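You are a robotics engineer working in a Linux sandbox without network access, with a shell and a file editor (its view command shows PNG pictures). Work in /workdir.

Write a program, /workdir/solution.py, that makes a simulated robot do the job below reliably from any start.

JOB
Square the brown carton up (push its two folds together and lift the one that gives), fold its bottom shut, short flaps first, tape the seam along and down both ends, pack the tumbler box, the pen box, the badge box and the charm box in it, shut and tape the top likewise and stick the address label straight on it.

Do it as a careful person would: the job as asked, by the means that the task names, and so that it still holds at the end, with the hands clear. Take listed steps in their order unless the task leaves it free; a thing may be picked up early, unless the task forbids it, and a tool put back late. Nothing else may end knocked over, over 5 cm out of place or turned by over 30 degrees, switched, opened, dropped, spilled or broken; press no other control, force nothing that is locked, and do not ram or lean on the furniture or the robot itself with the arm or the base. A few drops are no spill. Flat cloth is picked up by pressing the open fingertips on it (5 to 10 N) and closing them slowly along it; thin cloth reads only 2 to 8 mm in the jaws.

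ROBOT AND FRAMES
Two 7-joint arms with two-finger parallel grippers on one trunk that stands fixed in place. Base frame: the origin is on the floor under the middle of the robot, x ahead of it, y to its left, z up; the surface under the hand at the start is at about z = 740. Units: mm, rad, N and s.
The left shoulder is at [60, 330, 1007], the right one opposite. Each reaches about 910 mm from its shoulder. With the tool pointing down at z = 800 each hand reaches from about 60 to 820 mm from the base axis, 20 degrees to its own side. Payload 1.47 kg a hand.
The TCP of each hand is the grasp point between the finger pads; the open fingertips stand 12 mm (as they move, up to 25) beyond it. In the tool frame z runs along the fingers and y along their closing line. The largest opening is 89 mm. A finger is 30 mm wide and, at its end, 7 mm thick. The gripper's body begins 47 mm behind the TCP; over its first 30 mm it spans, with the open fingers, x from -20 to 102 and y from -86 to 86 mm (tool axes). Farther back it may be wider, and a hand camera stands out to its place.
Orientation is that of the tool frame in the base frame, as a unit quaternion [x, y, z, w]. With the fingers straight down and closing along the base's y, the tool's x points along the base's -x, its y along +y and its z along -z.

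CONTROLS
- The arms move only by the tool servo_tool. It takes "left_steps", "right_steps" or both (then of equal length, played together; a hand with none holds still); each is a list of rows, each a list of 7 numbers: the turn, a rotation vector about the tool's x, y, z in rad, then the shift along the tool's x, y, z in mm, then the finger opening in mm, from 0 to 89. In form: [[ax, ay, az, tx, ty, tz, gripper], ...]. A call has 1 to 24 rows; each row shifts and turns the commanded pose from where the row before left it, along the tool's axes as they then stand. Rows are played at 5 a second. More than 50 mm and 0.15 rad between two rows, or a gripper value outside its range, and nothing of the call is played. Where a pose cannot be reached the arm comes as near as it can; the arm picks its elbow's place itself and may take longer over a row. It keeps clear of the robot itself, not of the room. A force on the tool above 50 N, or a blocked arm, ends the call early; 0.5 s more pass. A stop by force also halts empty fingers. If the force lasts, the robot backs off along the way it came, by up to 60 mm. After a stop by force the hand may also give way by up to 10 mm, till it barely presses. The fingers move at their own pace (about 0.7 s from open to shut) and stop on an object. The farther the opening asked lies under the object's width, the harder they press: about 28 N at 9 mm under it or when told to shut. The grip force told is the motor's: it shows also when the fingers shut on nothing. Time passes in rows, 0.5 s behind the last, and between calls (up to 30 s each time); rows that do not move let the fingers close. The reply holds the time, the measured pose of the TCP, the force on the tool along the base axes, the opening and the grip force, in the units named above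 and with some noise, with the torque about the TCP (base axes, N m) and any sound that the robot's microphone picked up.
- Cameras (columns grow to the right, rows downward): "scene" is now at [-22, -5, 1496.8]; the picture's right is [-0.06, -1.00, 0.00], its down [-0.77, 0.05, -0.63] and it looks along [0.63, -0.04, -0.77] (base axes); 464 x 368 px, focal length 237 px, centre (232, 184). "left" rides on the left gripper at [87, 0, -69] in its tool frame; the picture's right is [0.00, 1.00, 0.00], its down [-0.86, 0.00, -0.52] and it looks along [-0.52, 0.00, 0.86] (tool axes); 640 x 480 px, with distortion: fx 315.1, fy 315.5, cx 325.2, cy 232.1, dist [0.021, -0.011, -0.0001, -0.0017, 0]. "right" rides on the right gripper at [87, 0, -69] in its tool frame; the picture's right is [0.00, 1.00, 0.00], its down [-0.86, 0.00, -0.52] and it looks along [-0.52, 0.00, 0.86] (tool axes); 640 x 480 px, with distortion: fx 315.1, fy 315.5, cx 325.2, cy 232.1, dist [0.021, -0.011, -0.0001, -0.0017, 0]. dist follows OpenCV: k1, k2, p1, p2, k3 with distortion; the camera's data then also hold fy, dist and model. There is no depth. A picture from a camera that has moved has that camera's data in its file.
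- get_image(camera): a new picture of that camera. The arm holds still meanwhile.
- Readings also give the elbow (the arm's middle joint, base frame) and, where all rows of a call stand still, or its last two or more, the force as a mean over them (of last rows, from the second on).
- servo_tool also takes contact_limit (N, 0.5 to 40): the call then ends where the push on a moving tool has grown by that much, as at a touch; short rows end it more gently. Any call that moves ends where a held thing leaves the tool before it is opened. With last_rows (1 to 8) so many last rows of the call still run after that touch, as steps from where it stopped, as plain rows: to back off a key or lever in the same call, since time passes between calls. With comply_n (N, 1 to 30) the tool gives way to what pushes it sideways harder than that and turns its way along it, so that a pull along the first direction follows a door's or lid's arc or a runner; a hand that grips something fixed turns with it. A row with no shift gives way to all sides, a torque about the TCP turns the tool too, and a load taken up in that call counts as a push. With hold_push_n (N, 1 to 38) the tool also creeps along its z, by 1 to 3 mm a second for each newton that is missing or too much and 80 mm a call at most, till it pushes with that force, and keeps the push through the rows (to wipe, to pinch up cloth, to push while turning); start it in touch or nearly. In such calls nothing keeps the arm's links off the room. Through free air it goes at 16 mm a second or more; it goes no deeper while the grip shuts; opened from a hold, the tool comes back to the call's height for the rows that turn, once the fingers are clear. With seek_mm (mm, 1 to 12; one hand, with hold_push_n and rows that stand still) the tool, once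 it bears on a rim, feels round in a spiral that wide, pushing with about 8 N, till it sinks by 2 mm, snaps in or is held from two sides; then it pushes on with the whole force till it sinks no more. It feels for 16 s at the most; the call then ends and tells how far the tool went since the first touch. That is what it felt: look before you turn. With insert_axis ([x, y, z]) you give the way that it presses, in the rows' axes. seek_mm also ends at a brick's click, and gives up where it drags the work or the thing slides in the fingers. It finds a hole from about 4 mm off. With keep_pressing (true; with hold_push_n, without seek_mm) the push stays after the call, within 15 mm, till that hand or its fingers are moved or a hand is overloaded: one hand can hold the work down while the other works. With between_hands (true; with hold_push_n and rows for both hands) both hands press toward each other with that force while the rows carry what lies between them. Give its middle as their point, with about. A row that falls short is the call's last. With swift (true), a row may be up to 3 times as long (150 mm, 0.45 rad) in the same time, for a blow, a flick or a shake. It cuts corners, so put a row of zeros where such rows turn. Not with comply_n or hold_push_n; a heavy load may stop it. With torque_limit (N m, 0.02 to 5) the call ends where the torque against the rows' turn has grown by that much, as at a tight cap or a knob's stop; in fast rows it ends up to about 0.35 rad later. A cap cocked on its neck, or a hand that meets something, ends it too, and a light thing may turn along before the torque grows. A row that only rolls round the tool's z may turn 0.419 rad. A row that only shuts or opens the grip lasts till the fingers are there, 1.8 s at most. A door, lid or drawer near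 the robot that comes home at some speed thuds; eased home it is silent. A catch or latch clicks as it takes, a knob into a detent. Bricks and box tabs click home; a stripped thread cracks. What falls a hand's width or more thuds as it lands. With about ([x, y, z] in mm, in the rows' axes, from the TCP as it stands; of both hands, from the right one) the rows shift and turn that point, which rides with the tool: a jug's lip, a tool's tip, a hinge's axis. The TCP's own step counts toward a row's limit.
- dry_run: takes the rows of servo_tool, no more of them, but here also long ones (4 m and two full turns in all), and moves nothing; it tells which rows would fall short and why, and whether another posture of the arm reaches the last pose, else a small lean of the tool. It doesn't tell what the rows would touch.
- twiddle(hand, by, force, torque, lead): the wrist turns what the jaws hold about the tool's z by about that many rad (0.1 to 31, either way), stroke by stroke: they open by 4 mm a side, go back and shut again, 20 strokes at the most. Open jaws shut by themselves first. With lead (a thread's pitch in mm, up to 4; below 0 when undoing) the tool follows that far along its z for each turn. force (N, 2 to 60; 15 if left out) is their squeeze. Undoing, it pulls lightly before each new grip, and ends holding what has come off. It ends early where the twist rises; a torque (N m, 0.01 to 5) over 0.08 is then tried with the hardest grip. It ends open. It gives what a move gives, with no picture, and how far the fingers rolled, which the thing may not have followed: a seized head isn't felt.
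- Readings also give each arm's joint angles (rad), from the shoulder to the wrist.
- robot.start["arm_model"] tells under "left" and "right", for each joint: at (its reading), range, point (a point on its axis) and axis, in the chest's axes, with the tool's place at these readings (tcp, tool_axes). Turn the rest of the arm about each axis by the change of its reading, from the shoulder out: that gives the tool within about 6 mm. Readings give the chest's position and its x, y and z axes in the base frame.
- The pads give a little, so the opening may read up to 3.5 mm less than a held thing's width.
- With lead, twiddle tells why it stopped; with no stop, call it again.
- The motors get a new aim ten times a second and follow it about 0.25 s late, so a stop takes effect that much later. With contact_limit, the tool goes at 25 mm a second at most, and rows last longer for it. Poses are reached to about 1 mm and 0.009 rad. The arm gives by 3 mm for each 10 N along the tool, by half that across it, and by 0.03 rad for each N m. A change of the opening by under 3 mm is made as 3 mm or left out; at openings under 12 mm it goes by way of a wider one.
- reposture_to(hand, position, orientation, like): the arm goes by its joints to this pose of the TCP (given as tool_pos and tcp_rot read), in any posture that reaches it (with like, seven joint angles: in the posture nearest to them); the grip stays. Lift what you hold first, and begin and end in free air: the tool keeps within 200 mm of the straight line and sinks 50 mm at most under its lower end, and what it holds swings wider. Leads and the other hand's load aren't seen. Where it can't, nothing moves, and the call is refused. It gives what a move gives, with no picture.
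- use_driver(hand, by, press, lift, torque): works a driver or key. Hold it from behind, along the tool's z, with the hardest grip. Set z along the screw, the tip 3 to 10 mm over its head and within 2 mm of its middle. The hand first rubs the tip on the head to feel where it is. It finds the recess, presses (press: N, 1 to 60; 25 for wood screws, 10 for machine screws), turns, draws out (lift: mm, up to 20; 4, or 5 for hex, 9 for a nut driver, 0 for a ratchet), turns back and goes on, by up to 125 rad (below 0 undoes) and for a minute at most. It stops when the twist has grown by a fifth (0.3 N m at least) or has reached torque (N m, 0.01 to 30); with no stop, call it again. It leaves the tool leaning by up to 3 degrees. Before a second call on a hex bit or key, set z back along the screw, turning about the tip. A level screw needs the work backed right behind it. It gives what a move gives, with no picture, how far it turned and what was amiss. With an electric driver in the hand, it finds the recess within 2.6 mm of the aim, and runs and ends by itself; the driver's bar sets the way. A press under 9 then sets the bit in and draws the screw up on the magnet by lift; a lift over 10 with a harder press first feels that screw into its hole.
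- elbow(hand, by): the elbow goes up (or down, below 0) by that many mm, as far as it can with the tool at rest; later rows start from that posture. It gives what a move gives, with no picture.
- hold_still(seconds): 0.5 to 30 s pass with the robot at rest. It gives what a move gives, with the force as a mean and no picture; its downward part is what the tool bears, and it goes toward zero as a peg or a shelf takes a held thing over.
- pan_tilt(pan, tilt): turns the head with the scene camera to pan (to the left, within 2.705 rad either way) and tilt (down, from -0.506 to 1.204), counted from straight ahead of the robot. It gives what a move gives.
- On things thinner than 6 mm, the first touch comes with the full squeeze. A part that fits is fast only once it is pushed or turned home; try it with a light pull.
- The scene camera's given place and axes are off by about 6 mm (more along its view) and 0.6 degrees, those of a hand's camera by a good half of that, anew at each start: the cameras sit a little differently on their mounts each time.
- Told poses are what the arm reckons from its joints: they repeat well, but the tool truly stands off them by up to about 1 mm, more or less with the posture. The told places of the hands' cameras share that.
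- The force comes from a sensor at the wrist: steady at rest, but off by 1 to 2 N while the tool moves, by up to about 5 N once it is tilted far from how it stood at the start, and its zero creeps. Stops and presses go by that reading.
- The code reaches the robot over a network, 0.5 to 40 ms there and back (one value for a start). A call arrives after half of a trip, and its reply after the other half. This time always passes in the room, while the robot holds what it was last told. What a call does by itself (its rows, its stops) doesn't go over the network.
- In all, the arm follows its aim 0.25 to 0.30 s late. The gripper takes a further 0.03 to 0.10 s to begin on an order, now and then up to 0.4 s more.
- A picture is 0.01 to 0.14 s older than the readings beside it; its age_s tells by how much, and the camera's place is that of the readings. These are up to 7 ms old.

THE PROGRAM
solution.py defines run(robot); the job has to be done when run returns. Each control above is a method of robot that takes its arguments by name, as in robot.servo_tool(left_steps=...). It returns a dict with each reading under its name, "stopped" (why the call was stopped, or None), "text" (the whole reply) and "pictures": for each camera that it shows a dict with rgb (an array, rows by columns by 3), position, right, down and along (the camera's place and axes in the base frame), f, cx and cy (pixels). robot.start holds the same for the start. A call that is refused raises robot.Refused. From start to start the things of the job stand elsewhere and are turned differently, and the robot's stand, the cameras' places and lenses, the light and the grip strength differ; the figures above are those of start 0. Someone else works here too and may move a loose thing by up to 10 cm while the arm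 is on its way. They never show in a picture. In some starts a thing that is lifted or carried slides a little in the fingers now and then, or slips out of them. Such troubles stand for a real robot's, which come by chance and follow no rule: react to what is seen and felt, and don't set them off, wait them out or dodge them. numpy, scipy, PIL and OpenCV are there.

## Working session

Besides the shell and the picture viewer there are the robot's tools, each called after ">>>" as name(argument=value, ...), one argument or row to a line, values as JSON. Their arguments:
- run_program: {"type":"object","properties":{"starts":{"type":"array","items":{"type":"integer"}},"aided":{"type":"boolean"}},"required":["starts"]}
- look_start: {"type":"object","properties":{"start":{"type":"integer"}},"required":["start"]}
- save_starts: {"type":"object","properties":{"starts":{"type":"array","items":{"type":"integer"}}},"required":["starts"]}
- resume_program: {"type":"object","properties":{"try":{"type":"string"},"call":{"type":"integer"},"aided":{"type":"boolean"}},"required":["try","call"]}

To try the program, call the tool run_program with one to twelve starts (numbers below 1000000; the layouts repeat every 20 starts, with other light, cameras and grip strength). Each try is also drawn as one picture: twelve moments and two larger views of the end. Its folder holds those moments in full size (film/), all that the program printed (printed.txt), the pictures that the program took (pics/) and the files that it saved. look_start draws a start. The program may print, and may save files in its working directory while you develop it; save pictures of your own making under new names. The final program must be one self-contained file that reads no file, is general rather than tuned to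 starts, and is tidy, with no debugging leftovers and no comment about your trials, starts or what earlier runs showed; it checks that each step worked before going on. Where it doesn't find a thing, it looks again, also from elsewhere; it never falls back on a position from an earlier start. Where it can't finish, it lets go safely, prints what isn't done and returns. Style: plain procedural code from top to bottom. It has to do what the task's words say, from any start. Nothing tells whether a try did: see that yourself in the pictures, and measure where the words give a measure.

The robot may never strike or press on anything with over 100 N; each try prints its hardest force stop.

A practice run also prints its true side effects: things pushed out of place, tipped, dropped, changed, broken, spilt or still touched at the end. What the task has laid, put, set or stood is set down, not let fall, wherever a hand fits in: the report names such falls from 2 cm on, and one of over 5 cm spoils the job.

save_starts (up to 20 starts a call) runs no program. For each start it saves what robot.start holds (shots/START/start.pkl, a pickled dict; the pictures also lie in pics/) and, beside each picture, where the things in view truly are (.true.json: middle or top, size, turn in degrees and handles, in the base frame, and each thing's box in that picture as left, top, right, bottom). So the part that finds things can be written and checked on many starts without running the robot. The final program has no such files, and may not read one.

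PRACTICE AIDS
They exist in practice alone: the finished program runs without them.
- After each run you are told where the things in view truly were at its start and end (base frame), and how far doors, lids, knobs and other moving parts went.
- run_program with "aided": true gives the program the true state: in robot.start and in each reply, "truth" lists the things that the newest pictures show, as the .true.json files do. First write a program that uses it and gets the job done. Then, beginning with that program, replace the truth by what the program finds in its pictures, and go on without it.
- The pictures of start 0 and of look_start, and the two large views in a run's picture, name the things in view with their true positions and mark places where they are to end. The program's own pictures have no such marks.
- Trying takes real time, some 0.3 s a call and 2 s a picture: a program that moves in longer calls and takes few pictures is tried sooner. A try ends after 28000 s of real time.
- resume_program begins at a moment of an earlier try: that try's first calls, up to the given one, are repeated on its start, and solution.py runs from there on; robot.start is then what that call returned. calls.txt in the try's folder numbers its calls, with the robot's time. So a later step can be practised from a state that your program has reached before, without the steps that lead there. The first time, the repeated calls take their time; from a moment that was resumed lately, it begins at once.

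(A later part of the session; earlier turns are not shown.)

```bash
cd /workdir; cat src/p6_tape.py; cat dev/r1.py
```

```text
# ---------------------------------------------------------------- taping

GUN_TILT = 30       # between the fingers and the normal of the gun's side
ROLLER = 11         # its radius
PUSH = 10           # on the roller
TARE_ANGLES = (15, 60, 100, 143)


def gun_pose(roller, ahead, up):
    """The hand on the gun's handle, from the roller's place, the way that the gun points, and the side of its roll."""
    side, (slide, droop) = np.cross(ahead, up), state['gun slip']
    tilt = GUN_TILT + droop
    return roller - (187 + slide) * ahead + 33.5 * up + side, frame(ahead * sin(tilt) - side * cos(tilt), ahead), 0


def hub_in_hand():
    """Distance and direction of the roll's hub from the grip, in the plane in which the gun can slip between the pads."""
    view, (place, axes, _) = picture('right'), measured('right')
    plane = axes @ spin(Y, -GUN_TILT) @ spin(X, 90)
    view.update(place=(view['place'] - place) @ plane, matrix=view['matrix'] @ plane)
    hub = np.array([[35 * cos(angle), 0, 29 + 35 * sin(angle)] for angle in range(0, 360, 10)])
    evidence = cv2.GaussianBlur(2 * coloured(view, 'gun').astype(np.float32) - 1, (0, 0), 2)
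    _, at, _ = fit(view, evidence, [(hub, 1)], np.array([79, -25.5, 0]), 0, first=8, last=0.25)
    return np.array([np.linalg.norm(at), bearing(at)])


def resting_gun_pose():
    gun = things['gun']
    ahead, up = heading(gun['turn']), heading(gun['turn'] + 90)
    return gun_pose(gun['at'] + 141.5 * ahead - 50.5 * up + 31.5 * Z, ahead, up)


def carrying_pose():
    """The gun still on its side, high up to the right of the carton."""
    return gun_pose(np.array([640, -600, 1020]), X, Y)


def taping_pose(along, height, angle):
    """The roller at a place over the seam, with the gun at an angle to the seam."""
    seam = heading(things['carton']['turn'])
    return gun_pose(in_carton(along, 0, height), -seam * cos(angle) - Z * sin(angle), Z * cos(angle) - seam * sin(angle))


def hovering_pose(top, angle):
    """The gun well above the right end of the carton, turned about the grip."""
    return taping_pose(-170 - 190 * cos(angle + 10), top + 260 - 190 * sin(angle + 10), angle)


def taping_stages(top):
    """The roller's way up the right end, along the seam and down the left end: place, height, gun angle, face's slope.

    The gun points into each face, since a push across it would pry the jaws open.
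    """
    end = LENGTH / 2 + ROLLER
    return ([(-end, top - depth, 143, 180) for depth in (48, 34, 20, 8)]
            + [(along, top + ROLLER, np.interp(along, [-120, 0, 120], [108, 88, 50]), 90) for along in range(-120, 121, 24)]
            + [(end, top - depth, 12, 0) for depth in (6, 20, 34, 48)])


def approach_path(top):
    along, height, angle, _ = taping_stages(top)[0]
    return [hovering_pose(top, angle), taping_pose(along - 30, top + 30, angle), taping_pose(along - 30, height, angle)]


def taping_path(top):
    return ([hovering_pose(top, angle) for angle in TARE_ANGLES] + approach_path(top)
            + [taping_pose(*stage[:3]) for stage in taping_stages(top)])


def take_gun(onward):
    """Grips the gun by its handle and lifts it; gives the pose in which it lay."""
    for _ in range(4):
        find('gun')
        rest = resting_gun_pose()
        ready = opened(over(rest), 56)
        insist(travel('right', ready, rest, raised('right', rest, 1000), carrying_pose(), *onward))
        found = spot(picture('right'), 'gun')
        if not found or np.linalg.norm(found['at'] - things['gun']['at']) > 20:
            continue
        if not (go('right', opened(over(rest, 40), 56), step=25) or go('right', opened(rest, 56), contact_limit=8)):
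            set_jaws('right', 0)
            state['hub'] = hub_in_hand()
            if holds('right', 23) and not go('right', shifted(rest, 30 * Z), step=8) and holds('right', 23):
                state['gun rest'] = rest, things.pop('gun')
                state['load']['right'] = (np.vstack([*map(points_of, parts_of('gun', state['gun rest'][1]))]) - rest[0]) @ rest[1]
                return
        set_jaws('right', 56)
        back_off('right', ready)
    raise RuntimeError('the tape gun could not be picked up')


def put_gun_back():
    rest, gun = state['gun rest']
    above = raised('right', rest, 1000)
    if go('right', carrying_pose(), above, shifted(rest, 40 * Z), step=30):
        insist(travel('right', above, rest) or go('right', shifted(rest, 40 * Z), step=30))
    set_down('right', rest, 56)
    things['gun'] = state.pop('gun rest')[1]
    back_off('right', over(aim('right')))


def bridge_flaps(top):
    """The left fingertips press both long flaps shut, one on each side of the seam."""
    seam = heading(things['carton']['turn'])
    path = [tips_on(in_carton(70, 0, top + height), Z, pitched(seam, pitch), 76)
            for height, pitch in ((85, 60), (0, 60), (-5, 48), (-8, 35))]
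    insist(travel('left', *path))
    insist(go('left', *path[1:], step=7, twist=4))
    if bear_down('left', shifted(path[-1], 8 * Z), 23) > 7:
        raise RuntimeError('the flaps do not lie flat')


def hold_beside_seam(top):
    """The left fingertips leave the seam to the gun and hold the carton down by its far flap."""
    pose = tips_on(in_carton(75, 66, top), Z, pitched(heading(things['carton']['turn'] - 40), 35), 0)
    back_off('left', shifted(aim('left'), 35 * Z))
    insist(go('left', opened(shifted(pose, 35 * Z), 76), shifted(pose, 25 * Z)))
    bear_down('left', pose, 22)


def push_on(normal, angle):
    return force('right') @ normal - np.interp(angle, TARE_ANGLES, state['tares'] @ normal)


def roll(stages, extra):
    """Rolls along one face with an even push. Gives the depth, beyond the arm's give, that this took."""
    seam = heading(things['carton']['turn'])
    for along, height, angle, slope in stages:
        normal = seam * cos(slope) + Z * sin(slope)
        give = 0.7 + 1.1 * sin(angle + 10 - slope) ** 2       # mm per N
        state['roller at'] = along, height, angle
        for _ in range(5):
            insist(go('right', shifted(taping_pose(along, height, angle), -(PUSH * give + extra) * normal), step=6, twist=3))
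            missing = PUSH - push_on(normal, angle)
            if reading('right', 'width') > 23.5:
                missing = min(missing, 0)
            extra = np.clip(extra + 0.7 * missing * give, -10, 10)
            if missing < 1.5:
                break
    return extra


def round_corner(along, height, angle):
    """Carries the last push on toward an edge, so that the roller goes over it by itself."""
    pressed = aim('right')[0] - taping_pose(*state['roller at'])[0]
    state['roller at'] = along, height, angle
    insist(go('right', shifted(taping_pose(along, height, angle), pressed), step=4, twist=3))


def run_tape(top):
    insist(go('right', raised('right', aim('right'), 1000), carrying_pose(), step=30) or travel('right', *taping_path(top)))
    tares = []
    for angle in TARE_ANGLES:       # the force's zero changes with the hand's tilt
        insist(go('right', hovering_pose(top, angle)))
        wait(0.5)
        tares.append(force('right'))
    state.update({'tares': np.array(tares), 'gun slip': hub_in_hand() - state['hub']})
    stages = taping_stages(top)
    insist(go('right', *approach_path(top), step=25))
    roll(stages[:4], -8)
    for height in range(2, 30, 5):
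        round_corner(stages[0][0], top + height, 135)
        if push_on(-heading(things['carton']['turn']), 135) < 4:
            break
    extra = roll(stages[4:10], 1)
    hold_beside_seam(top)
    roll(stages[10:-4], extra)
    round_corner(LENGTH / 2 + 6, top + ROLLER, 32)
    roll(stages[-4:], 2)


def lift_gun(top):
    """Draws the gun off the carton, which cuts the tape."""
    along, height, angle = state.pop('roller at')
    away = np.sign(along) * (height < top)
    back_off('right', taping_pose(along + 15 * away, height + 15 * (not away), angle), taping_pose(along + 70 * away, height + 15, angle),
             taping_pose(along + 70 * away, top + 70, angle), taping_pose(along / 3, top + 80, (angle + 60) / 2), hovering_pose(top, 60))


def tape_seam(top):
    state['gun slip'] = 0, 0
    make_way('left', (in_carton(0, 0, top),))
    bridge_flaps(top)
    things['carton']['size'][2] = top - TABLE
    take_gun(taping_path(top))
    run_tape(top)
    lift_gun(top)
    put_gun_back()
    back_off('left', shifted(aim('left'), 100 * Z))
    state['carton forms'] = [solid((LENGTH, WIDTH, top - TABLE))]
    find_carton()
_wait, _roll = wait, roll
def wait(s):
    _wait(s)
    if 'gun rest' in state: hub_in_hand()
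def roll(*a):
    r = _roll(*a); hub_in_hand(); return r
def run(robot):
    restore(robot, DUMP)
    top = INVERTED if things['carton']['size'][2] > 200 else UPRIGHT
    try:
        tape_seam(top)
    except RuntimeError as e: print(e)
    for a, n in ((-1, 'endR'), (1, 'endL')):
        hand = 'right' if a < 0 else 'left'
        pose = viewpoint(in_carton(123 * a, 0, top - 30), 260, things['carton']['turn'] + 90 + 90 * a - 25 * a * -1, 55)
        make_way(hand, pose); travel(hand, pose); save(hand, n)
```

>>> resume_program(
  try="032_start3",
  call=136,
  aided=true,
)

```text
start 3: the program crashed; ended at 502 s after 111 calls; force stops 0; side effects: none; picture: runs/035_start3/film.png
truly, at the start (base frame, mm): brown carton middle [521.0, -339.0, 742.0], turned -9.0 degrees; tumbler box middle [607.0, 193.0, 768.0], turned 175.0 degrees; brown carton inside top [514.0, -383.0, 828.0], turned -9.0 degrees; pen box middle [525.0, -36.0, 752.0], turned -20.0 degrees; badge box middle [538.0, 88.0, 755.0], turned 104.0 degrees; charm box middle [678.0, -153.0, 752.0], turned -145.0 degrees; address label middle [705.0, 17.0, 830.0], turned -108.0 degrees; brown carton left bottom flap middle [472.0, -423.0, 749.0], turned to 0.0 degrees (shut 90.0, open 0.0); brown carton left wall middle [486.0, -334.0, 749.0], turned to 2.0 degrees (shut 90.0, open 0.0); brown carton front bottom flap middle [506.0, -432.0, 742.0], turned to 0.0 degrees (shut 90.0, open 0.0); brown carton left top flap middle [500.0, -245.0, 749.0], turned to 0.0 degrees (shut 90.0, open 0.0); label block middle [705.0, 17.0, 785.0], turned -108.0 degrees; brown carton front top flap middle [536.0, -247.0, 742.0], turned to 0.0 degrees (shut 90.0, open 0.0); brown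 carton back bottom flap middle [674.0, -459.0, 752.0], turned to 0.0 degrees (shut 90.0, open 0.0); brown carton back wall middle [689.0, -366.0, 752.0], turned to 178.0 degrees (shut 90.0, open 0.0); brown carton back top flap middle [703.0, -273.0, 752.0], turned to 0.0 degrees (shut 90.0, open 0.0)
truly, at the end (base frame, mm): brown carton middle [562.0, -291.0, 876.0], turned -12.0 degrees; tumbler box middle [607.0, 193.0, 768.0], turned 175.0 degrees; brown carton inside top [579.0, -206.0, 921.0], turned -12.0 degrees; pen box middle [513.0, 1.0, 752.0], turned 180.0 degrees; badge box middle [538.0, 88.0, 755.0], turned 104.0 degrees; charm box middle [703.0, -90.0, 752.0], turned -141.0 degrees; address label middle [705.0, 17.0, 830.0], turned -108.0 degrees; brown carton front bottom flap middle [571.0, -249.0, 927.0], turned to 90.2 degrees (shut 90.0, open 0.0); brown carton back bottom flap middle [588.0, -163.0, 927.0], turned to 90.2 degrees (shut 90.0, open 0.0); brown carton left bottom flap middle [502.0, -190.0, 923.0], turned to 90.0 degrees (shut 90.0, open 0.0); brown carton right bottom flap middle [656.0, -222.0, 923.0], turned to 90.0 degrees (shut 90.0, open 0.0); brown carton left wall middle [460.0, -181.0, 876.0], turned to 90.2 degrees (shut 90.0, open 0.0); brown carton back wall middle [596.0, -121.0, 876.0], turned to 89.8 degrees (shut 90.0, open 0.0); brown carton right wall middle [699.0, -230.0, 876.0], turned to 90.2 degrees (shut 90.0, open 0.0); brown carton left top flap middle [460.0, -182.0, 787.0], turned to 0.3 degrees (shut 90.0, open 0.0)
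truly, parts that move: brown carton left bottom flap turns from 90 (shut) to 0 (open) degrees: 0 at the start, 0 to 90 on the way, 90 at the end; brown carton left wall turns from 90 (shut) to 0 (open) degrees: 2 at the start, 2 to 90.2 on the way, 90.2 at the end; brown carton front bottom flap turns from 90 (shut) to 0 (open) degrees: 0 at the start, 0 to 90.3 on the way, 90.2 at the end; brown carton left top flap turns from 90 (shut) to 0 (open) degrees: 0 at the start, 0 to 0.3 on the way, 0.3 at the end; brown carton front top flap turns from 90 (shut) to 0 (open) degrees: 0 at the start, 0 to 1.5 on the way, 0.7 at the end; brown carton back bottom flap turns from 90 (shut) to 0 (open) degrees: 0 at the start, 0 to 90.3 on the way, 90.2 at the end; brown carton back wall turns from 90 (shut) to 0 (open) degrees: 178 at the start, 89.8 to 178 on the way, 89.8 at the end; brown carton back top flap turns from 90 (shut) to 0 (open) degrees: 0 at the start, -9.1 to 0.8 on the way, -0.5 at the end
Traceback (most recent call last):
  File "solution.py", line 1634, in run
    make_way(hand, pose); travel(hand, pose); save(hand, n)
                          ~~~~~~^^^^^^^^^^^^
  File "solution.py", line 403, in travel
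    stopped = change_posture(hand, path)
  File "solution.py", line 1568, in change_posture
    q = reading(hand, 'joint angles'); r = _change_posture(hand, path); log('POSTURE', hand, q, reading(hand, 'joint angles'), r or ''); return r
                                           ~~~~~~~~~~~~~~~^^^^^^^^^^^^
  File "solution.py", line 387, in change_posture
    raise RuntimeError('the %s arm finds no posture for its next move' % hand)
RuntimeError: the right arm finds no posture for its next move
```

```bash
cd /workdir; cat src/p2_vision.py src/p3_find.py
```

```text
# ---------------------------------------------------------------- pictures

# Hue, hue tolerance and least and most saturation, after white balance.
COLOURS = {'carton': (32, 9, 0.27, 0.57), 'tape': (30, 9, 0.6, 0.9), 'gun': (217, 14, 0.3, 1),
           'tumbler box': (179, 14, 0.3, 1), 'pen box': (334, 20, 0.16, 0.7), 'badge box': (50, 8, 0.42, 1),
           'charm box': (267, 18, 0.2, 1)}
CAMERA_AT = np.array([87, 0, -69])


def white_of(shot):
    """The colour of the table and the arms, the brightest large things in a picture."""
    pixels = shot['rgb'].reshape(-1, 3).astype(float)
    weakest = pixels.min(1)
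    low, high = np.percentile(weakest, [75, 95])
    return np.median(pixels[(weakest >= low) & (weakest <= high)], 0)


def picture(camera):
    shot = state['robot'].get_image(camera=camera)['pictures'][camera]
    lens = np.array([[shot['f'], 0, shot['cx']], [0, shot.get('fy', shot['f']), shot['cy']], [0, 0, 1]])
    rgb = cv2.undistort(shot['rgb'], lens, np.array(shot.get('dist', np.zeros(5)), float))
    rgb = cv2.GaussianBlur((rgb / state['white'][camera]).astype(np.float32), (0, 0), 0.7)
    hue, saturation, value = cv2.split(cv2.cvtColor(rgb, cv2.COLOR_RGB2HSV))
    error = measured(camera)[1] @ state['camera_error'][camera] if camera in HANDS else 0
    return {'place': np.array(shot['position'], float) - error, 'hue': hue, 'saturation': saturation, 'value': value,
            'matrix': lens @ np.array([shot['right'], shot['down'], shot['along']], float)}


def project(view, points):
    image = (np.asarray(points, float) - view['place']) @ view['matrix'].T
    return image[..., :2] / np.maximum(image[..., 2:], 20)


def back_project(view, pixel, height):
    ray = np.linalg.solve(view['matrix'], [*pixel, 1])
    return view['place'] + ray * (height - view['place'][2]) / ray[2]


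def sample(view, image, points):
    """The values of an image where these points show in it; 0 outside."""
    pixels = project(view, points).astype(np.float32).reshape(-1, np.shape(points)[-2], 2)
    return cv2.remap(image.astype(np.float32), pixels, None, cv2.INTER_LINEAR).reshape(np.shape(points)[:-1])


def coloured(view, name):
    hue, tolerance, least, most = COLOURS[name]
    return ((abs(wrap(view['hue'] - hue)) < tolerance) & (view['saturation'] > least) & (view['saturation'] < most)
            & (view['value'] > 0.14))


def plain(view):
    return (view['saturation'] < 0.13) & (view['value'] > 0.42)


def evidence_of(view, name):
    """1 where a pixel has the thing's colour, -1 where it shows the background, 0 where it tells nothing."""
    lettering = np.ones((view['value'].shape[1] // 100 | 1,) * 2, np.uint8)
    if name == 'label block':
        dark = (view['value'] < 0.42) & (view['saturation'] < 0.35)
        member = cv2.morphologyEx(dark.astype(np.uint8), cv2.MORPH_OPEN, lettering) > 0
        for hand in HANDS:
            skin = swept([measured(hand)])
            skin = skin[(skin - view['place']) @ view['matrix'][2] > 40]
            member &= silhouette(view, [(skin, 1)], 0, 0) == 0 if len(skin) else True
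        background = view['value'] > 0.42
    elif name == 'label':
        member, background = plain(view), coloured(view, 'carton') | coloured(view, 'tape')
    else:
        member = cv2.morphologyEx(coloured(view, name).astype(np.uint8), cv2.MORPH_CLOSE, lettering) > 0
        background = plain(view) | coloured(view, 'carton')
    return member.astype(np.float32) - (background & ~member)


def cuboid(size, middle=(0, 0), foot=0):
    return np.array([[middle[0] + i * size[0] / 2, middle[1] + j * size[1] / 2, foot + k * size[2]]
                     for i in (-1, 1) for j in (-1, 1) for k in (0, 1)])


def silhouette(view, shape, at, turn):
    """A shape is a list of convex parts, each (corners, shade); shade 0 hides what was drawn before."""
    canvas = np.zeros(view['value'].shape, np.uint8)
    axes = np.array([heading(turn), heading(turn + 90), Z])
    for corners, shade in shape:
        pixels = np.clip(project(view, at + corners @ axes), -3000, 3000)
        cv2.fillConvexPoly(canvas, cv2.convexHull((16 * pixels).round().astype(np.int32)), shade, shift=4)
    return canvas


def fit(view, evidence, shape, at, turn, first=16, last=0.5):
    """Slides and turns a shape till it covers the most evidence; gives that sum, the place and the heading."""
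    lever = np.linalg.norm(np.vstack([corners for corners, _ in shape])[:, :2], axis=1).max()
    moves = [(i, j, k) for i in (0, -1, 1) for j in (0, -1, 1) for k in (0, -1, 1)]
    step = first
    while True:
        tries = [(at + step * (i * heading(turn) + j * heading(turn + 90)), turn + np.degrees(k * step / lever))
                 for i, j, k in moves]
        masks = [silhouette(view, shape, *placing) for placing in tries]
        sums = [cv2.mean(evidence, mask)[0] * cv2.countNonZero(mask) for mask in masks]
        best = int(np.argmax(sums))
        at, turn = tries[best]
        if best == 0 and step <= last:
            return sums[0], at, turn
        step /= 1 if best else 2


def match(view, name, shapes, at, turns):
    """The best fit among shapes and headings near a place. Its 'seen' is the share of it that shows as it should."""
    evidence = evidence_of(view, name)
    soft = cv2.GaussianBlur(evidence, (0, 0), evidence.shape[1] / 450)
    rough = [(*fit(view, soft, shape, at, turn, last=4), index) for index, shape in enumerate(shapes) for turn in turns]
    _, at, turn, index = max(rough, key=lambda result: result[0])
    total, at, turn = fit(view, soft, shapes[index], at, turn, first=4)
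    inside = evidence[silhouette(view, shapes[index], at, turn) > 0]
    pixels = project(view, at + shapes[index][0][0] @ [heading(turn), heading(turn + 90), Z])
    whole = ((pixels > -8) & (pixels < np.array(evidence.shape[::-1]) + 8)).all()
    return {'at': at, 'turn': turn, 'shape': index, 'sum': total, 'whole': whole, 'seen': inside.mean() if inside.size else 0}


def blobs(view, name, height):
    """Where patches of a thing's colour lie on the work table, the largest first."""
    _, _, stats, middles = cv2.connectedComponentsWithStats((evidence_of(view, name) > 0).astype(np.uint8))
    order = [i for i in 1 + np.argsort(-stats[1:, cv2.CC_STAT_AREA]) if stats[i, cv2.CC_STAT_AREA] >= 8]
    places = [point(back_project(view, middles[i], TABLE + height), TABLE) for i in order]
    return [place for place in places if on_table(place)]


def on_table(place, margin=0):
    near, left = state['table']
    return near + margin < place[0] < near + 680 - margin and left - 1250 + margin < place[1] < left - margin


def find_table(view):
    """The x of the work table's near edge and the y of its left edge."""
    xs, ys = np.arange(120, 800, 4.0), np.arange(-300, 700, 4.0)
    grid = np.stack([*np.meshgrid(xs, ys, indexing='ij'), np.full((len(xs), len(ys)), TABLE)], -1)
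    top = cv2.morphologyEx((sample(view, plain(view), grid) > 0.5).astype(np.uint8), cv2.MORPH_OPEN, np.ones((3, 3)))
    _, labels, stats, _ = cv2.connectedComponentsWithStats(top)
    top = labels == 1 + np.argmax(stats[1:, cv2.CC_STAT_AREA])
    near = np.percentile([xs[column.argmax()] for column in top[:, (ys > -150) & (ys < 280)].T if column.any()], 30)
    left = np.median([ys[::-1][row.argmax()] for row in top[(xs > near + 20) & (xs < near + 300), ::-1] if row.any()])
    return near, left


# ---------------------------------------------------------------- finding things

BOXES = {'tumbler box': (160, 56, 56), 'pen box': (155, 32, 24), 'badge box': (56, 56, 30), 'charm box': (70, 48, 24)}
FLAT = (410, 272, 13)
LENGTH, WIDTH = 247, 177
LABEL = (114, 76)


def solid(size):
    return size, [(cuboid(size), 1)]


def forms_of(name):
    """The ways in which a thing can show, each a size and a shape."""
    if name == 'carton':
        return state['carton forms']
    if name == 'gun':
        hub = np.array([np.array([33.5, 12, 57]) + 36 * heading(angle) for angle in range(0, 360, 15)])
        return [((310, 126, 60), [(cuboid((123, 19, 31), (-87, -13), 16), 1), (hub, 1)])]
    if name == 'label block':
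        return [((117, 104, 92), [(cuboid((58, 96, 89)), 1), (cuboid((76, 116, 12)), 1), (cuboid((117, 78, 0), foot=90), 0)])]
    a, b, c = BOXES[name]
    return [solid(size) for size in dict.fromkeys([(a, b, c), (a, c, b), (b, c, a)])]


def spot(view, name):
    """The best match of a thing in a picture as a block, or None."""
    sizes, shapes = zip(*forms_of(name))
    turns = range(0, 360 if name == 'gun' else 180, 45)
    places = blobs(view, name, sizes[0][2] / 2)[:3 if name in ('gun', 'label block') else 1]
    matches = [match(view, name, shapes, place, turns) for place in places]
    matches = [found for found in matches if found['seen'] > 0.15 and on_table(found['at'])]
    if not matches:
        return None
    best = max(matches, key=lambda found: found['sum'] * found['seen'])
    return dict(block(best['at'], best['turn'], sizes[best['shape']]), form=best['shape'],
                clear=best['whole'] and best['seen'] > 0.7)


def viewpoint(target, distance, side, tilt):
    """The pose from which the hand's camera sees a target, a little above its picture's middle."""
    axes = frame(heading(side) * sin(tilt + 24) - Z * cos(tilt + 24), heading(side))
    return target - distance * (heading(side) * sin(tilt) - Z * cos(tilt)) - axes @ CAMERA_AT, axes, 89


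def look(hand, target, distance, tilt=0, aside=0):
    """A picture from as straight above as the arm and the things around allow."""
    side = bearing(target - shoulder(hand)) + aside
    poses = [viewpoint(target, distance + more, side, steeper) for more in (0, 80) for steeper in range(tilt, 60, 5)]
    for pose in poses:
        if 300 < stretch(hand, pose) < 680 and clearance([pose], others()) > 30:
            make_way(hand, pose)
            travel(hand, pose)
            break
    return picture(hand)


def make_way(hand, *poses):
    """Parks the other hand if it is near these poses and not at work."""
    other = HANDS[hand == 'left']
    forearm = np.linspace(aim(other)[0], reading(other, 'elbow'), 6)
    near = min(np.linalg.norm(forearm - pose[0], axis=1).min() for pose in poses) < 400
    if near and np.linalg.norm(force(other)) < 5:
        park(other)


def nearer_hand(place):
    return 'left' if place[1] > -60 else 'right'


def search_places():
    near, left = state['table']
    return [np.array([near + x, left - y, TABLE]) for y in (230, 600, 970) for x in (400, 150)]


def find(name):
    """Looks where a thing was last, then where the head camera shows it, then all over the table."""
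    height = forms_of(name)[0][0][2]
    distance, tilt = {'carton': (400 if height < 50 else 310, 0), 'label block': (280, 25)}.get(name, (330, 0))
    for target in [things[name]['at']] * (name in things) + [None] + search_places():
        if target is None:
            found = spot(picture('scene'), name)
            if not found:
                continue
            target = found['at']
        for aside in (0, 0, 50, -50):
            view = look(nearer_hand(target), point(target, TABLE + height), distance, tilt, aside)
            found = spot(view, name)
            if not found:
                break
            things[name] = found
            if found['clear'] and np.linalg.norm(found['at'] - target) < 60:
                return view
            target = found['at']
    raise RuntimeError('the %s was not found' % name)


def find_flat_carton():
    """Its heading points to the fold that lies 170 mm from the slot in the upper layer."""
    state['carton forms'] = [solid(FLAT)]
    view = find('carton')
    carton = things['carton']
    along, across = heading(carton['turn']), heading(carton['turn'] + 90)
    lines = np.array([[carton['at'] + 12 * Z + a * along + b * across for b in np.r_[-128:-58:4, 58:128:4]]
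                      for a in np.r_[-47:-22, 23:48]])
    light = sample(view, view['value'], lines).mean(1).reshape(2, -1)
    darkness = 1 - light.min(1) / np.median(light, axis=1)
    carton['turn'] = 90 + wrap(carton['turn'] + 180 * (darkness[0] > darkness[1]) - 90)


def true_up_camera():
    """Two looks at the carton from opposite sides tell how far the right camera sits off its given place."""
    carton, places = things['carton'], []
    for aside in (90, -90):
        found = spot(look('right', carton['at'] + carton['size'][2] * Z, 300, 0, aside), 'carton')
        places += [found['at']] if found and found['clear'] else []
    if len(places) == 2 and np.linalg.norm(places[1] - places[0]) < 25:
        state['camera_error']['right'] += measured('right')[1].T @ (places[1] - places[0]) / 2
        carton['at'] = np.mean(places, axis=0)


def survey():
    """Finds the table and all that stands on it."""
    for hand in HANDS:
        park(hand)
    view = picture('scene')
    near, left = state['table'] = find_table(view)
    state['fixtures'] = [block((near + 660 + step / 2, left - 620), 0, (400 - step, 460, 45 + 1.4 * step))
                         for step in range(0, 170, 32)]       # the poster that leans at the back
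    state['carton forms'] = [solid(FLAT)]
    for name in ('carton', 'gun', 'label block', *BOXES):
        found = spot(view, name)
        if found:
            things[name] = found
    find('gun')
    find_flat_carton()
    find('label block')
    view = look('left', np.array([near + 290, left - 280, TABLE]), 430)
    for name in BOXES:
        found = spot(view, name)
        if found and found['clear']:
            things[name] = found
        else:
            find(name)
```

```bash
cd /workdir; cat src/p4_boxes.py src/p7_label.py src/p8_run.py src/d0_debug.py src/mk.sh src/rs.sh
```

```text
# ---------------------------------------------------------------- carrying boxes

def grip_on(box, grasp, wider=0):
    """A grasp is the camera's side from the box's heading, the lean and the shift toward that side."""
    side, lean, shift = grasp
    toward = heading(box['turn'] + side)
    axes = frame(-Z * cos(lean) - toward * sin(lean), toward)
    width = box['size'][int(side % 180 == 0)]
    tips = box['at'] + shift * toward + (max(4, box['size'][2] - 32) + 15 * abs(sin(lean))) * Z
    return opened(tips_at(tips, axes, width), min(89, width + wider))


def over(pose, height=110):
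    return shifted(pose, -height * pose[1][:, 2])


def grasps_of(box):
    for side in (0, 180, 90, 270):
        length, width = box['size'][:2] if side % 180 == 0 else box['size'][1::-1]
        if width < 75:
            for shift in (0, -30, 30, -55, 55) if length > 100 else (0,):
                for lean in (0, -15, 15, -30, -42):
                    yield side, lean, shift


def grip_room(hand, name, box, grasp):
    """The clearance of a grasp from all other things, or 0 if it is beyond the arm."""
    pose = grip_on(box, grasp, 22)
    if not 300 < max(stretch(hand, pose), stretch(hand, over(pose))) < 700:
        return 0
    return clearance([over(pose, height) for height in (0, 25, 50, 80, 110)], others(name))


def grip_path(box, grasp):
    return [over(grip_on(box, grasp, 22)), grip_on(box, grasp, 22)]


def packing_grasps(name, box):
    """In the carton the camera has to point inward, and the hand has to lean away from the end wall."""
    lean, shift = {'tumbler box': (0, 0), 'pen box': (0, -35)}.get(name, (15, 0))
    sides = (0, 180, 90, 270) if box['size'][0] == box['size'][1] else (0, 180)
    grasps = [(side, lean, shift) for side in sides if grip_room('right', name, box, (side, lean, shift)) > 7]
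    return sorted(grasps, key=lambda grasp: abs(wrap(box['turn'] + grasp[0] + 15)))


def is_free(name, goal):
    body, (near, left) = points_of(goal), state['table']
    return body[:, 0].min() > near + 20 and body[:, 1].max() < left - 20 and gaps(body, others(name)).min() > 25


def plan_move(name):
    """A hand, a grasp and a free place outside the room for the work, within the right hand's reach if possible."""
    box, (near, left) = things[name], state['table']
    options = [(grip_room(hand, name, box, grasp), hand, grasp) for hand in HANDS for grasp in grasps_of(box)]
    options = sorted((option for option in options if option[0] > 5),
                     key=lambda option: abs(option[2][1]) / 10 + abs(option[2][2]) / 20 - min(option[0], 15))
    goals = [block((x, y), turn, box['size']) for x in np.arange(near + 60, near + 430, 30)
             for y in np.arange(-150, left - 60, 30) for turn in range(0, 180, 30)]
    goals.sort(key=lambda goal: abs(np.linalg.norm((goal['at'] - shoulder('right'))[:2]) - 560))
    fallback = None
    for goal in goals if options else []:
        if not is_free(name, goal) or gaps(state['work room'], [goal]).min() < 20:
            continue
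        handy = packing_grasps(name, goal)
        for _, hand, grasp in options[:12] if handy or not fallback else []:
            if (grip_room(hand, name, goal, grasp) > 10 and reachable(hand, grip_path(box, grasp))
                    and reachable(hand, grip_path(goal, grasp))):
                fallback = hand, grasp, goal
                if handy:
                    return fallback
                break
    return fallback


def plan_slide(name):
    """A hand and the path of its fingertips, on top of a box that cannot be gripped, to a place where it can."""
    box = things[name]
    room = min(8, gaps(points_of(box), others(name)).min() - 1)
    for shift in [distance * heading(toward) for distance in (40, 80, 120, 160, 200) for toward in range(60, 301, 15)]:
        goal = dict(box, at=box['at'] + shift)
        if (not is_free(name, goal) or gaps(points_of(box) + np.linspace(0, shift, 9)[:, None], others(name)).min() < room
                or max(grip_room(hand, name, goal, grasp) for hand in HANDS for grasp in grasps_of(goal)) < 18):
            continue
        options = []
        for hand, lean, aside, camera in itertools.product(HANDS, (15, 30, 45), (0, -35, 35), (0, 90, -90)):
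            outward = bearing(box['at'] - shoulder(hand)) + aside
            axes = frame(heading(outward) * sin(lean) - Z * cos(lean), heading(outward + camera))
            first = tips_on(box['at'] + box['size'][2] * Z, Z, axes, 0)
            path = [shifted(first, 30 * Z), first, shifted(first, shift)]
            if max(stretch(hand, pose) for pose in path) < 700:
                options.append((clearance(filled_in(path), others(name)), hand, path))
        for room_for_hand, hand, path in sorted(options, key=lambda option: -min(option[0], 25))[:4]:
            if room_for_hand > 6 and reachable(hand, path):
                return hand, path
    raise RuntimeError('the %s cannot be reached or has no free place' % name)


def seize(hand, name, grasp, onward):
    """Takes a box after a last look at it. False if it was not there or did not stay in the jaws."""
    box = things[name]
    make_way(hand, grip_on(box, grasp), *onward)
    insist(travel(hand, *grip_path(box, grasp)))
    found = spot(picture(hand), name)
    if not found or found['form'] != box['form'] or np.linalg.norm(found['at'] - box['at']) > 15:
        return False
    period = 90 if box['size'][0] == box['size'][1] else 180
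    if found['clear']:
        box.update(at=found['at'], turn=box['turn'] + wrap(found['turn'] - box['turn'], period))
    grip, width = grip_on(box, grasp, 22), grip_on(box, grasp)[2]
    if not (go(hand, over(grip), over(grip, 25 + box['size'][2] / 2), step=25) or go(hand, grip, contact_limit=8)):
        set_jaws(hand, width - 9)
        grip = opened(grip, width - 9)
        if holds(hand, width) and not go(hand, over(grip, 20), step=7) and not go(hand, over(grip)) and holds(hand, width):
            state['load'][hand] = (points_of(things.pop(name)) - grip[0]) @ grip[1]
            return True
    set_jaws(hand, min(89, width + 22))
    back_off(hand, over(aim(hand)))
    return False


def holds(hand, width):
    return abs(reading(hand, 'width') + 1 - width) < 5 and reading(hand, 'finger_force') > 8


def set_down(hand, pose, opening):
    """Lowers what the hand holds till it stands, and lets go. Gives how far above the pose that was."""
    if not go(hand, shifted(pose, 12 * Z), contact_limit=5):
        go(hand, shifted(pose, -6 * Z), step=1.5, contact_limit=4)
    height = measured(hand)[0][2] - pose[0][2]
    set_jaws(hand, opening)
    state['load'][hand] = ()
    return height


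def carry(name, hand, grasp, goal, entry):
    """Carries a box to a place, which it comes down to from the height entry. False if it was lost on the way."""
    width = grip_on(goal, grasp)[2]
    place = grip_on(goal, grasp, -9)
    above = shifted(place, (entry - goal['at'][2]) * Z)
    if not seize(hand, name, grasp, [above]):
        return False
    arrived = not travel(hand, above, place) and holds(hand, width)
    if arrived:
        set_down(hand, place, min(89, width + 9))
        back_off(hand, opened(shifted(above, 40 * Z), aim(hand)[2]))
    elif holds(hand, width):
        raise RuntimeError('the way of the %s was blocked' % name)
    state['load'][hand] = ()
    things[name] = dict(goal, form=0)
    return arrived


def move_aside(name):
    plan = plan_move(name)
    if plan:
        carry(name, *plan, TABLE + 70)
    else:
        hand, (above, first, last) = plan_slide(name)
        make_way(hand, first, last)
        insist(travel(hand, above, first, last))
        bear_down(hand, first, 7)
        go(hand, shifted(aim(hand), last[0] - first[0]), step=8)
        back_off(hand, shifted(aim(hand), 30 * Z))
        things[name]['at'] = things[name]['at'] + last[0] - first[0]
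    find(name)


def clear_work_room(points):
    """Moves the boxes that stand in the room which the next steps need."""
    state['work room'] = points[points[:, 2] < TABLE + 90]
    for _ in range(10):
        in_the_way = [name for name in BOXES if name in things and gaps(state['work room'], [things[name]]).min() < 8]
        if not in_the_way:
            return
        move_aside(in_the_way[0])
    raise RuntimeError('the boxes could not be moved out of the way')


# ---------------------------------------------------------------- packing

def in_carton(along, across, height):
    """A point from the carton's middle: along its seam, across it away from the robot, and at a height."""
    carton = things['carton']
    return point(carton['at'] + along * heading(carton['turn']) + across * heading(carton['turn'] - 90), height)


def push_to_near_wall():
    """Slides the tumbler box from the middle of the carton to its near wall, which makes room for the others."""
    along, across = heading(things['carton']['turn']), heading(things['carton']['turn'] - 90)
    path = [tips_at(in_carton(15, place, height), frame(-Z * cos(tilt) + across * sin(tilt), -along), 0)
            for place, height, tilt in ((52, 960, 20), (52, 810, 20), (52, 785, 20), (42, 782, 14), (34, 778, 6),
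                                        (26, 772, 0), (15, 770, -5), (0, 770, -8), (-17, 770, -8), (-8, 775, -4), (0, 980, 0))]
    insist(travel('right', *path))
    if not go('right', path[1], step=15) and not go('right', path[2], contact_limit=6):
        go('right', *path[3:-2], step=5, contact_limit=10)
        back_off('right', path[-2])
    back_off('right', shifted(aim('right'), (1005 - aim('right')[0][2]) * Z))


def inside(name):
    """Whether a box shows within the carton's walls, seen from above."""
    view = look('right', in_carton(0, 0, TABLE + 187), 260)
    floor = np.array([[in_carton(along, across, TABLE + 40) for along in range(-120, 121, 4)] for across in range(-84, 85, 4)])
    return 16 * sample(view, coloured(view, name), floor).sum() > 500


def pack(name, along, across, height):
    for _ in range(8):
        box = things[name]
        if box['size'][2] > 60:
            raise RuntimeError('the %s stands on end' % name)
        grasp = next((grasp for grasp in packing_grasps(name, box) if reachable('right', grip_path(box, grasp))), None)
        if grasp is None:
            move_aside(name)
            continue
        goal = dict(box, at=in_carton(along, across, height), turn=things['carton']['turn'] - 180 - grasp[0])
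        carry(name, 'right', grasp, goal, TABLE + 220)
        if inside(name):
            return things.pop(name)
        things[name] = box
        find(name)
    raise RuntimeError('the %s could not be packed' % name)


def pack_boxes():
    floor = TABLE + 7
    state['work room'] = points_of(dict(things['carton'], size=things['carton']['size'] + 20))
    pack('tumbler box', 15, -4, floor)
    push_to_near_wall()
    pack('pen box', -32, 14, floor)
    badge = pack('badge box', 82, 14, floor)
    pack('charm box', 72, 14, floor + badge['size'][2])


# ---------------------------------------------------------------- the label

def pinch_pose(tips, pointing, pitch, camera_side, opening):
    """The jaws one above the other, with the fingers pointing that way and down by pitch."""
    axes = frame(heading(pointing) * cos(pitch) - Z * sin(pitch), heading(pointing + 90 * camera_side))
    return tips - 25 * axes[:, 2], axes, opening


def laying_pose(camera_side, height, pitch, back=0, opening=0):
    return pinch_pose(in_carton(42 + back, 41, UPRIGHT + height), things['carton']['turn'] - 180, pitch, camera_side, opening)


def take_label():
    """Pinches the end of the label that stands out over its block; gives the side on which the camera then is."""
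    for _ in range(4):
        find('label block')
        stand = things['label block']
        pointing = wrap(stand['turn'], 180)
        end = stand['at'] + 90 * Z - 42 * heading(pointing)
        paths = {side: [pinch_pose(end - back * heading(pointing), pointing, 0, side, 24) for back in (50, 0)] for side in (-1, 1)}
        sides = [side for side in paths if clearance(paths[side], others('label block')) > 10 and reachable('left', paths[side])]
        if not sides:
            break
        ready, pinch = paths[sides[0]]
        insist(travel('left', ready, pinch))
        if go('left', pinch, step=10, contact_limit=6):
            back_off('left', ready)
            continue
        set_jaws('left', 0)
        go('left', opened(shifted(pinch, 50 * Z), 0), step=5)
        state['load']['left'] = np.array([[x, y, 125] for x in (-38, 38) for y in (-50, 50)])
        return sides[0]
    raise RuntimeError('the label could not be taken')


def label_on_carton():
    """Where the label lies on the carton, seen from above, or None."""
    view = look('right', in_carton(0, 0, UPRIGHT), 280)
    found = match(view, 'label', [[(cuboid((*LABEL, 0), foot=UPRIGHT - TABLE), 1)]], in_carton(0, 41, TABLE), [things['carton']['turn']])
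    return found


def stick_label():
    side = take_label()
    make_way('left', laying_pose(side, 100, 38))
    insist(travel('left', laying_pose(side, 100, 38), laying_pose(side, 16, 38), laying_pose(side, 16, 42, 50)))
    insist(go('left', laying_pose(side, 16, 38), step=8))
    go('left', laying_pose(side, 17, 42, 0, 10))
    go('left', laying_pose(side, 17, 42, 50, 10), step=5)
    state['load']['left'] = ()
    back_off('left', shifted(aim('left'), 80 * Z))
    seam = heading(things['carton']['turn'])
    for along in (0, -24, -46, 24, 46):
        pose = tips_on(in_carton(along, 41, UPRIGHT), Z, pitched(seam, 65), 42)
        insist(travel('left', shifted(pose, 12 * Z), pose))
        bear_down('left', shifted(pose, -3 * Z), 8)
        back_off('left', shifted(pose, 12 * Z))
    label_on_carton()


# ---------------------------------------------------------------- the job

def let_go():
    """Sets down whatever is still held and takes both hands away."""
    if state.get('carton held'):
        move({hand: [shifted(aim(hand), (TABLE + 60 - aim(hand)[0][2]) * Z)] for hand in HANDS}, contact_limit=5)
        release_carton()
    if 'gun rest' in state:
        back_off('right', shifted(aim('right'), 60 * Z))
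        put_gun_back()
    for hand in HANDS:
        if len(state['load'][hand]):
            set_down(hand, shifted(aim(hand), (TABLE + 20 - aim(hand)[0][2]) * Z), min(89, reading(hand, 'width') + 12))
        back_off(hand, raised(hand, aim(hand), 1020))
        park(hand)


def run(robot):
    begin(robot)
    steps = [('finding the things', survey), ('choosing a place to work', choose_work_place),
             ('squaring the carton up', square_up), ('standing it on its top flaps', stand_carton),
             ('folding the bottom', fold_flaps, INVERTED), ('taping the bottom', tape_seam, INVERTED),
             ('turning the carton over', flip_carton), ('packing the boxes', pack_boxes),
             ('folding the top', fold_flaps, UPRIGHT), ('taping the top', tape_seam, UPRIGHT),
             ('sticking the label on', stick_label)]
    try:
        while steps:
            steps[0][1](*steps[0][2:])
            steps.pop(0)
        print('The carton is packed, taped and labelled.')
    except (RuntimeError, robot.Refused) as trouble:
        print('Stopped: %s. Not done: %s.' % (trouble, ', '.join(step[0] for step in steps)))
    try:
        let_go()
    except (RuntimeError, robot.Refused) as trouble:
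        print('The hands could not be parked: %s.' % trouble)


# ---------------------------------------------------------------- development only
import json, time, sys, traceback
np.set_printoptions(precision=1, suppress=True, linewidth=200)
LOG = open('log.txt', 'w')
TRUE = {}
def log(*a):
    print('%.0f' % state['readings'].get('clock', 0), *a, file=LOG, flush=True)
def save(camera, name):
    c = state['robot'].get_image(camera=camera)['pictures'][camera]
    cv2.imwrite(name + '.png', c['rgb'][..., ::-1])
    json.dump({k: (v.tolist() if hasattr(v, 'tolist') else v) for k, v in c.items() if k != 'rgb'}, open(name + '.json', 'w'))
_move, _change_posture, _spot, _picture = move, change_posture, spot, picture
def caller():
    f = sys._getframe(2); names = []
    while f and len(names) < 2:
        if f.f_code.co_name not in ('go', 'move', '<lambda>', 'both', 'wrapped', '<listcomp>'): names.append(f.f_code.co_name)
        f = f.f_back
    return '<'.join(names)
def move(paths, *a, **k):
    r = _move(paths, *a, **k)
    log(caller(), *['%s %s F%s w%.1f' % (h[0], measured(h)[0].round().astype(int), force(h), reading(h, 'width')) + (' g%.0f' % reading(h, 'finger_force') if 'gun rest' in state and h == 'right' else '') for h in paths], state['sounds'][-1].strip().split('\n')[0][:40], ('STOP ' + r[:110]) if r else '')
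    if r and 'short' in r: log('   joints', [reading(h, 'joint angles').round(2).tolist() for h in paths], [p[-1][0] for p in paths.values()], state['readings']['text'].split('head pan')[-1][20:250].strip())
    return r
def change_posture(hand, path):
    q = reading(hand, 'joint angles'); r = _change_posture(hand, path); log('POSTURE', hand, q, reading(hand, 'joint angles'), r or ''); return r
COUNT = [0]
def picture(camera):
    robot = state['robot']
    class Spy:
        def get_image(self, camera):
            r = robot.get_image(camera=camera); c = r['pictures'][camera]; COUNT[0] += 1; name = 'v%02d' % COUNT[0]
            cv2.imwrite(name + '.png', c['rgb'][..., ::-1])
            json.dump(dict({k: (v.tolist() if hasattr(v, 'tolist') else v) for k, v in c.items() if k != 'rgb'}, camera=camera, white=state['white'][camera].tolist()), open(name + '.json', 'w'))
            TRUE.clear(); TRUE.update({t['name'].replace('brown carton ', ''): t for t in r.get('truth', [])})
            return r
    state['robot'] = Spy()
    try: return _picture(camera)
    finally: state['robot'] = robot
def spot(view, name):
    f = _spot(view, name); t = TRUE.get({'gun': 'blue tape gun'}.get(name, name)); s = ''
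    if t and 'centre' in t: s = 'true %s %s' % (t['centre'], t['yaw'])
    if name == 'carton' and 'left wall' in TRUE and 'right wall' in TRUE and 'brown carton' in TRUE:
        s = 'true %s %s ' % ((np.array(TRUE['left wall']['centre']) + TRUE['right wall']['centre']) / 2, TRUE['brown carton']['yaw'] + 180) + ' '.join('%s=%.0f' % (''.join(w[0] if w != 'back' else 'k' for w in n.split()), t['now']) for n, t in sorted(TRUE.items()) if 'now' in t)
    log('SPOT v%02d' % COUNT[0], name, f and '%s %.1f form %d %s' % (f['at'][:2], f['turn'], f['form'], 'clear' if f['clear'] else 'UNCLEAR'), s)
    return f
_hub = hub_in_hand
def hub_in_hand():
    r = _hub(); t = TRUE.get('blue tape gun'); s = ''
    if t:
        place, axes, _ = measured('right'); plane = axes @ spin(Y, -GUN_TILT) @ spin(X, 90)
        s = 'true centre %s handle %s' % ((t['centre'] - place) @ plane, (np.array(t['handles'][0]) - place) @ plane)
    log('HUB v%02d' % COUNT[0], r, s); return r
def traced(f):
    def wrapped(*a, **k):
        log('==', f.__name__, *[x for x in a if isinstance(x, (str, int, float, tuple)) and len(str(x)) < 40])
        try: r = f(*a, **k)
        except Exception as e: log('RAISED', f.__name__, repr(e)[:200]); raise
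        if isinstance(r, (bool, np.bool_, float)): log('   ->', f.__name__, r if isinstance(r, (bool, np.bool_)) else round(r, 1))
        if f.__name__ in KEEP: dump(f.__name__)
        return r
    return wrapped
KEEP = ('survey', 'choose_work_place', 'square_up', 'stand_carton', 'fold_flaps', 'tape_seam', 'flip_carton', 'pack_boxes', 'pack', 'stick_label')
def dump(name):
    wait(0.5)
    d = {k: v for k, v in state.items() if k not in ('robot', 'readings', 'sounds', 'work room', 'fixtures')}
    import pickle; pickle.dump((d, things, state['fixtures']), open('at%04.0f_%s.pkl' % (state['readings']['clock'], name), 'wb'))
for n in KEEP + ('plan_drag', 'raise_fold', 'turn_carton', 'true_up_camera', 'fold_short_flaps', 'fold_long_flaps', 'bridge_flaps', 'take_gun', 'run_tape', 'put_gun_back', 'hold_beside_seam', 'roll', 'lift_gun', 'move_aside', 'carry', 'seize', 'set_down', 'bear_down', 'inside', 'push_to_near_wall', 'take_label', 'let_go'):
    globals()[n] = traced(globals()[n])

def restore(robot, data):
    import pickle, base64
    d, t, f = pickle.loads(base64.b64decode(data))
    state.update(d); state.update(robot=robot, readings=dict(robot.start), sounds=[], fixtures=f); things.update(t)
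    state['work room'] = np.zeros((1, 3))
#!/bin/bash
cd /workdir/src; cat "$@" > ../solution.py; python3 -m py_compile ../solution.py; python3 undefined.py ../solution.py; date
#!/bin/bash
# usage: rs.sh try pklprefix body.py   -> builds a solution.py that goes on from that dump; prints the call number
cd /workdir/src; pk=$(ls ../runs/$1/at$2_*.pkl | head -1)
echo "DUMP = '$(base64 -w0 $pk)'" > ../tmp/dump.py
./mk.sh p[1-8]_*.py d0_debug.py ../tmp/dump.py $3
t=$((10#$2)); grep hold_still ../runs/$1/calls.txt | awk -v t=$t '($2-t)^2<0.6'
```

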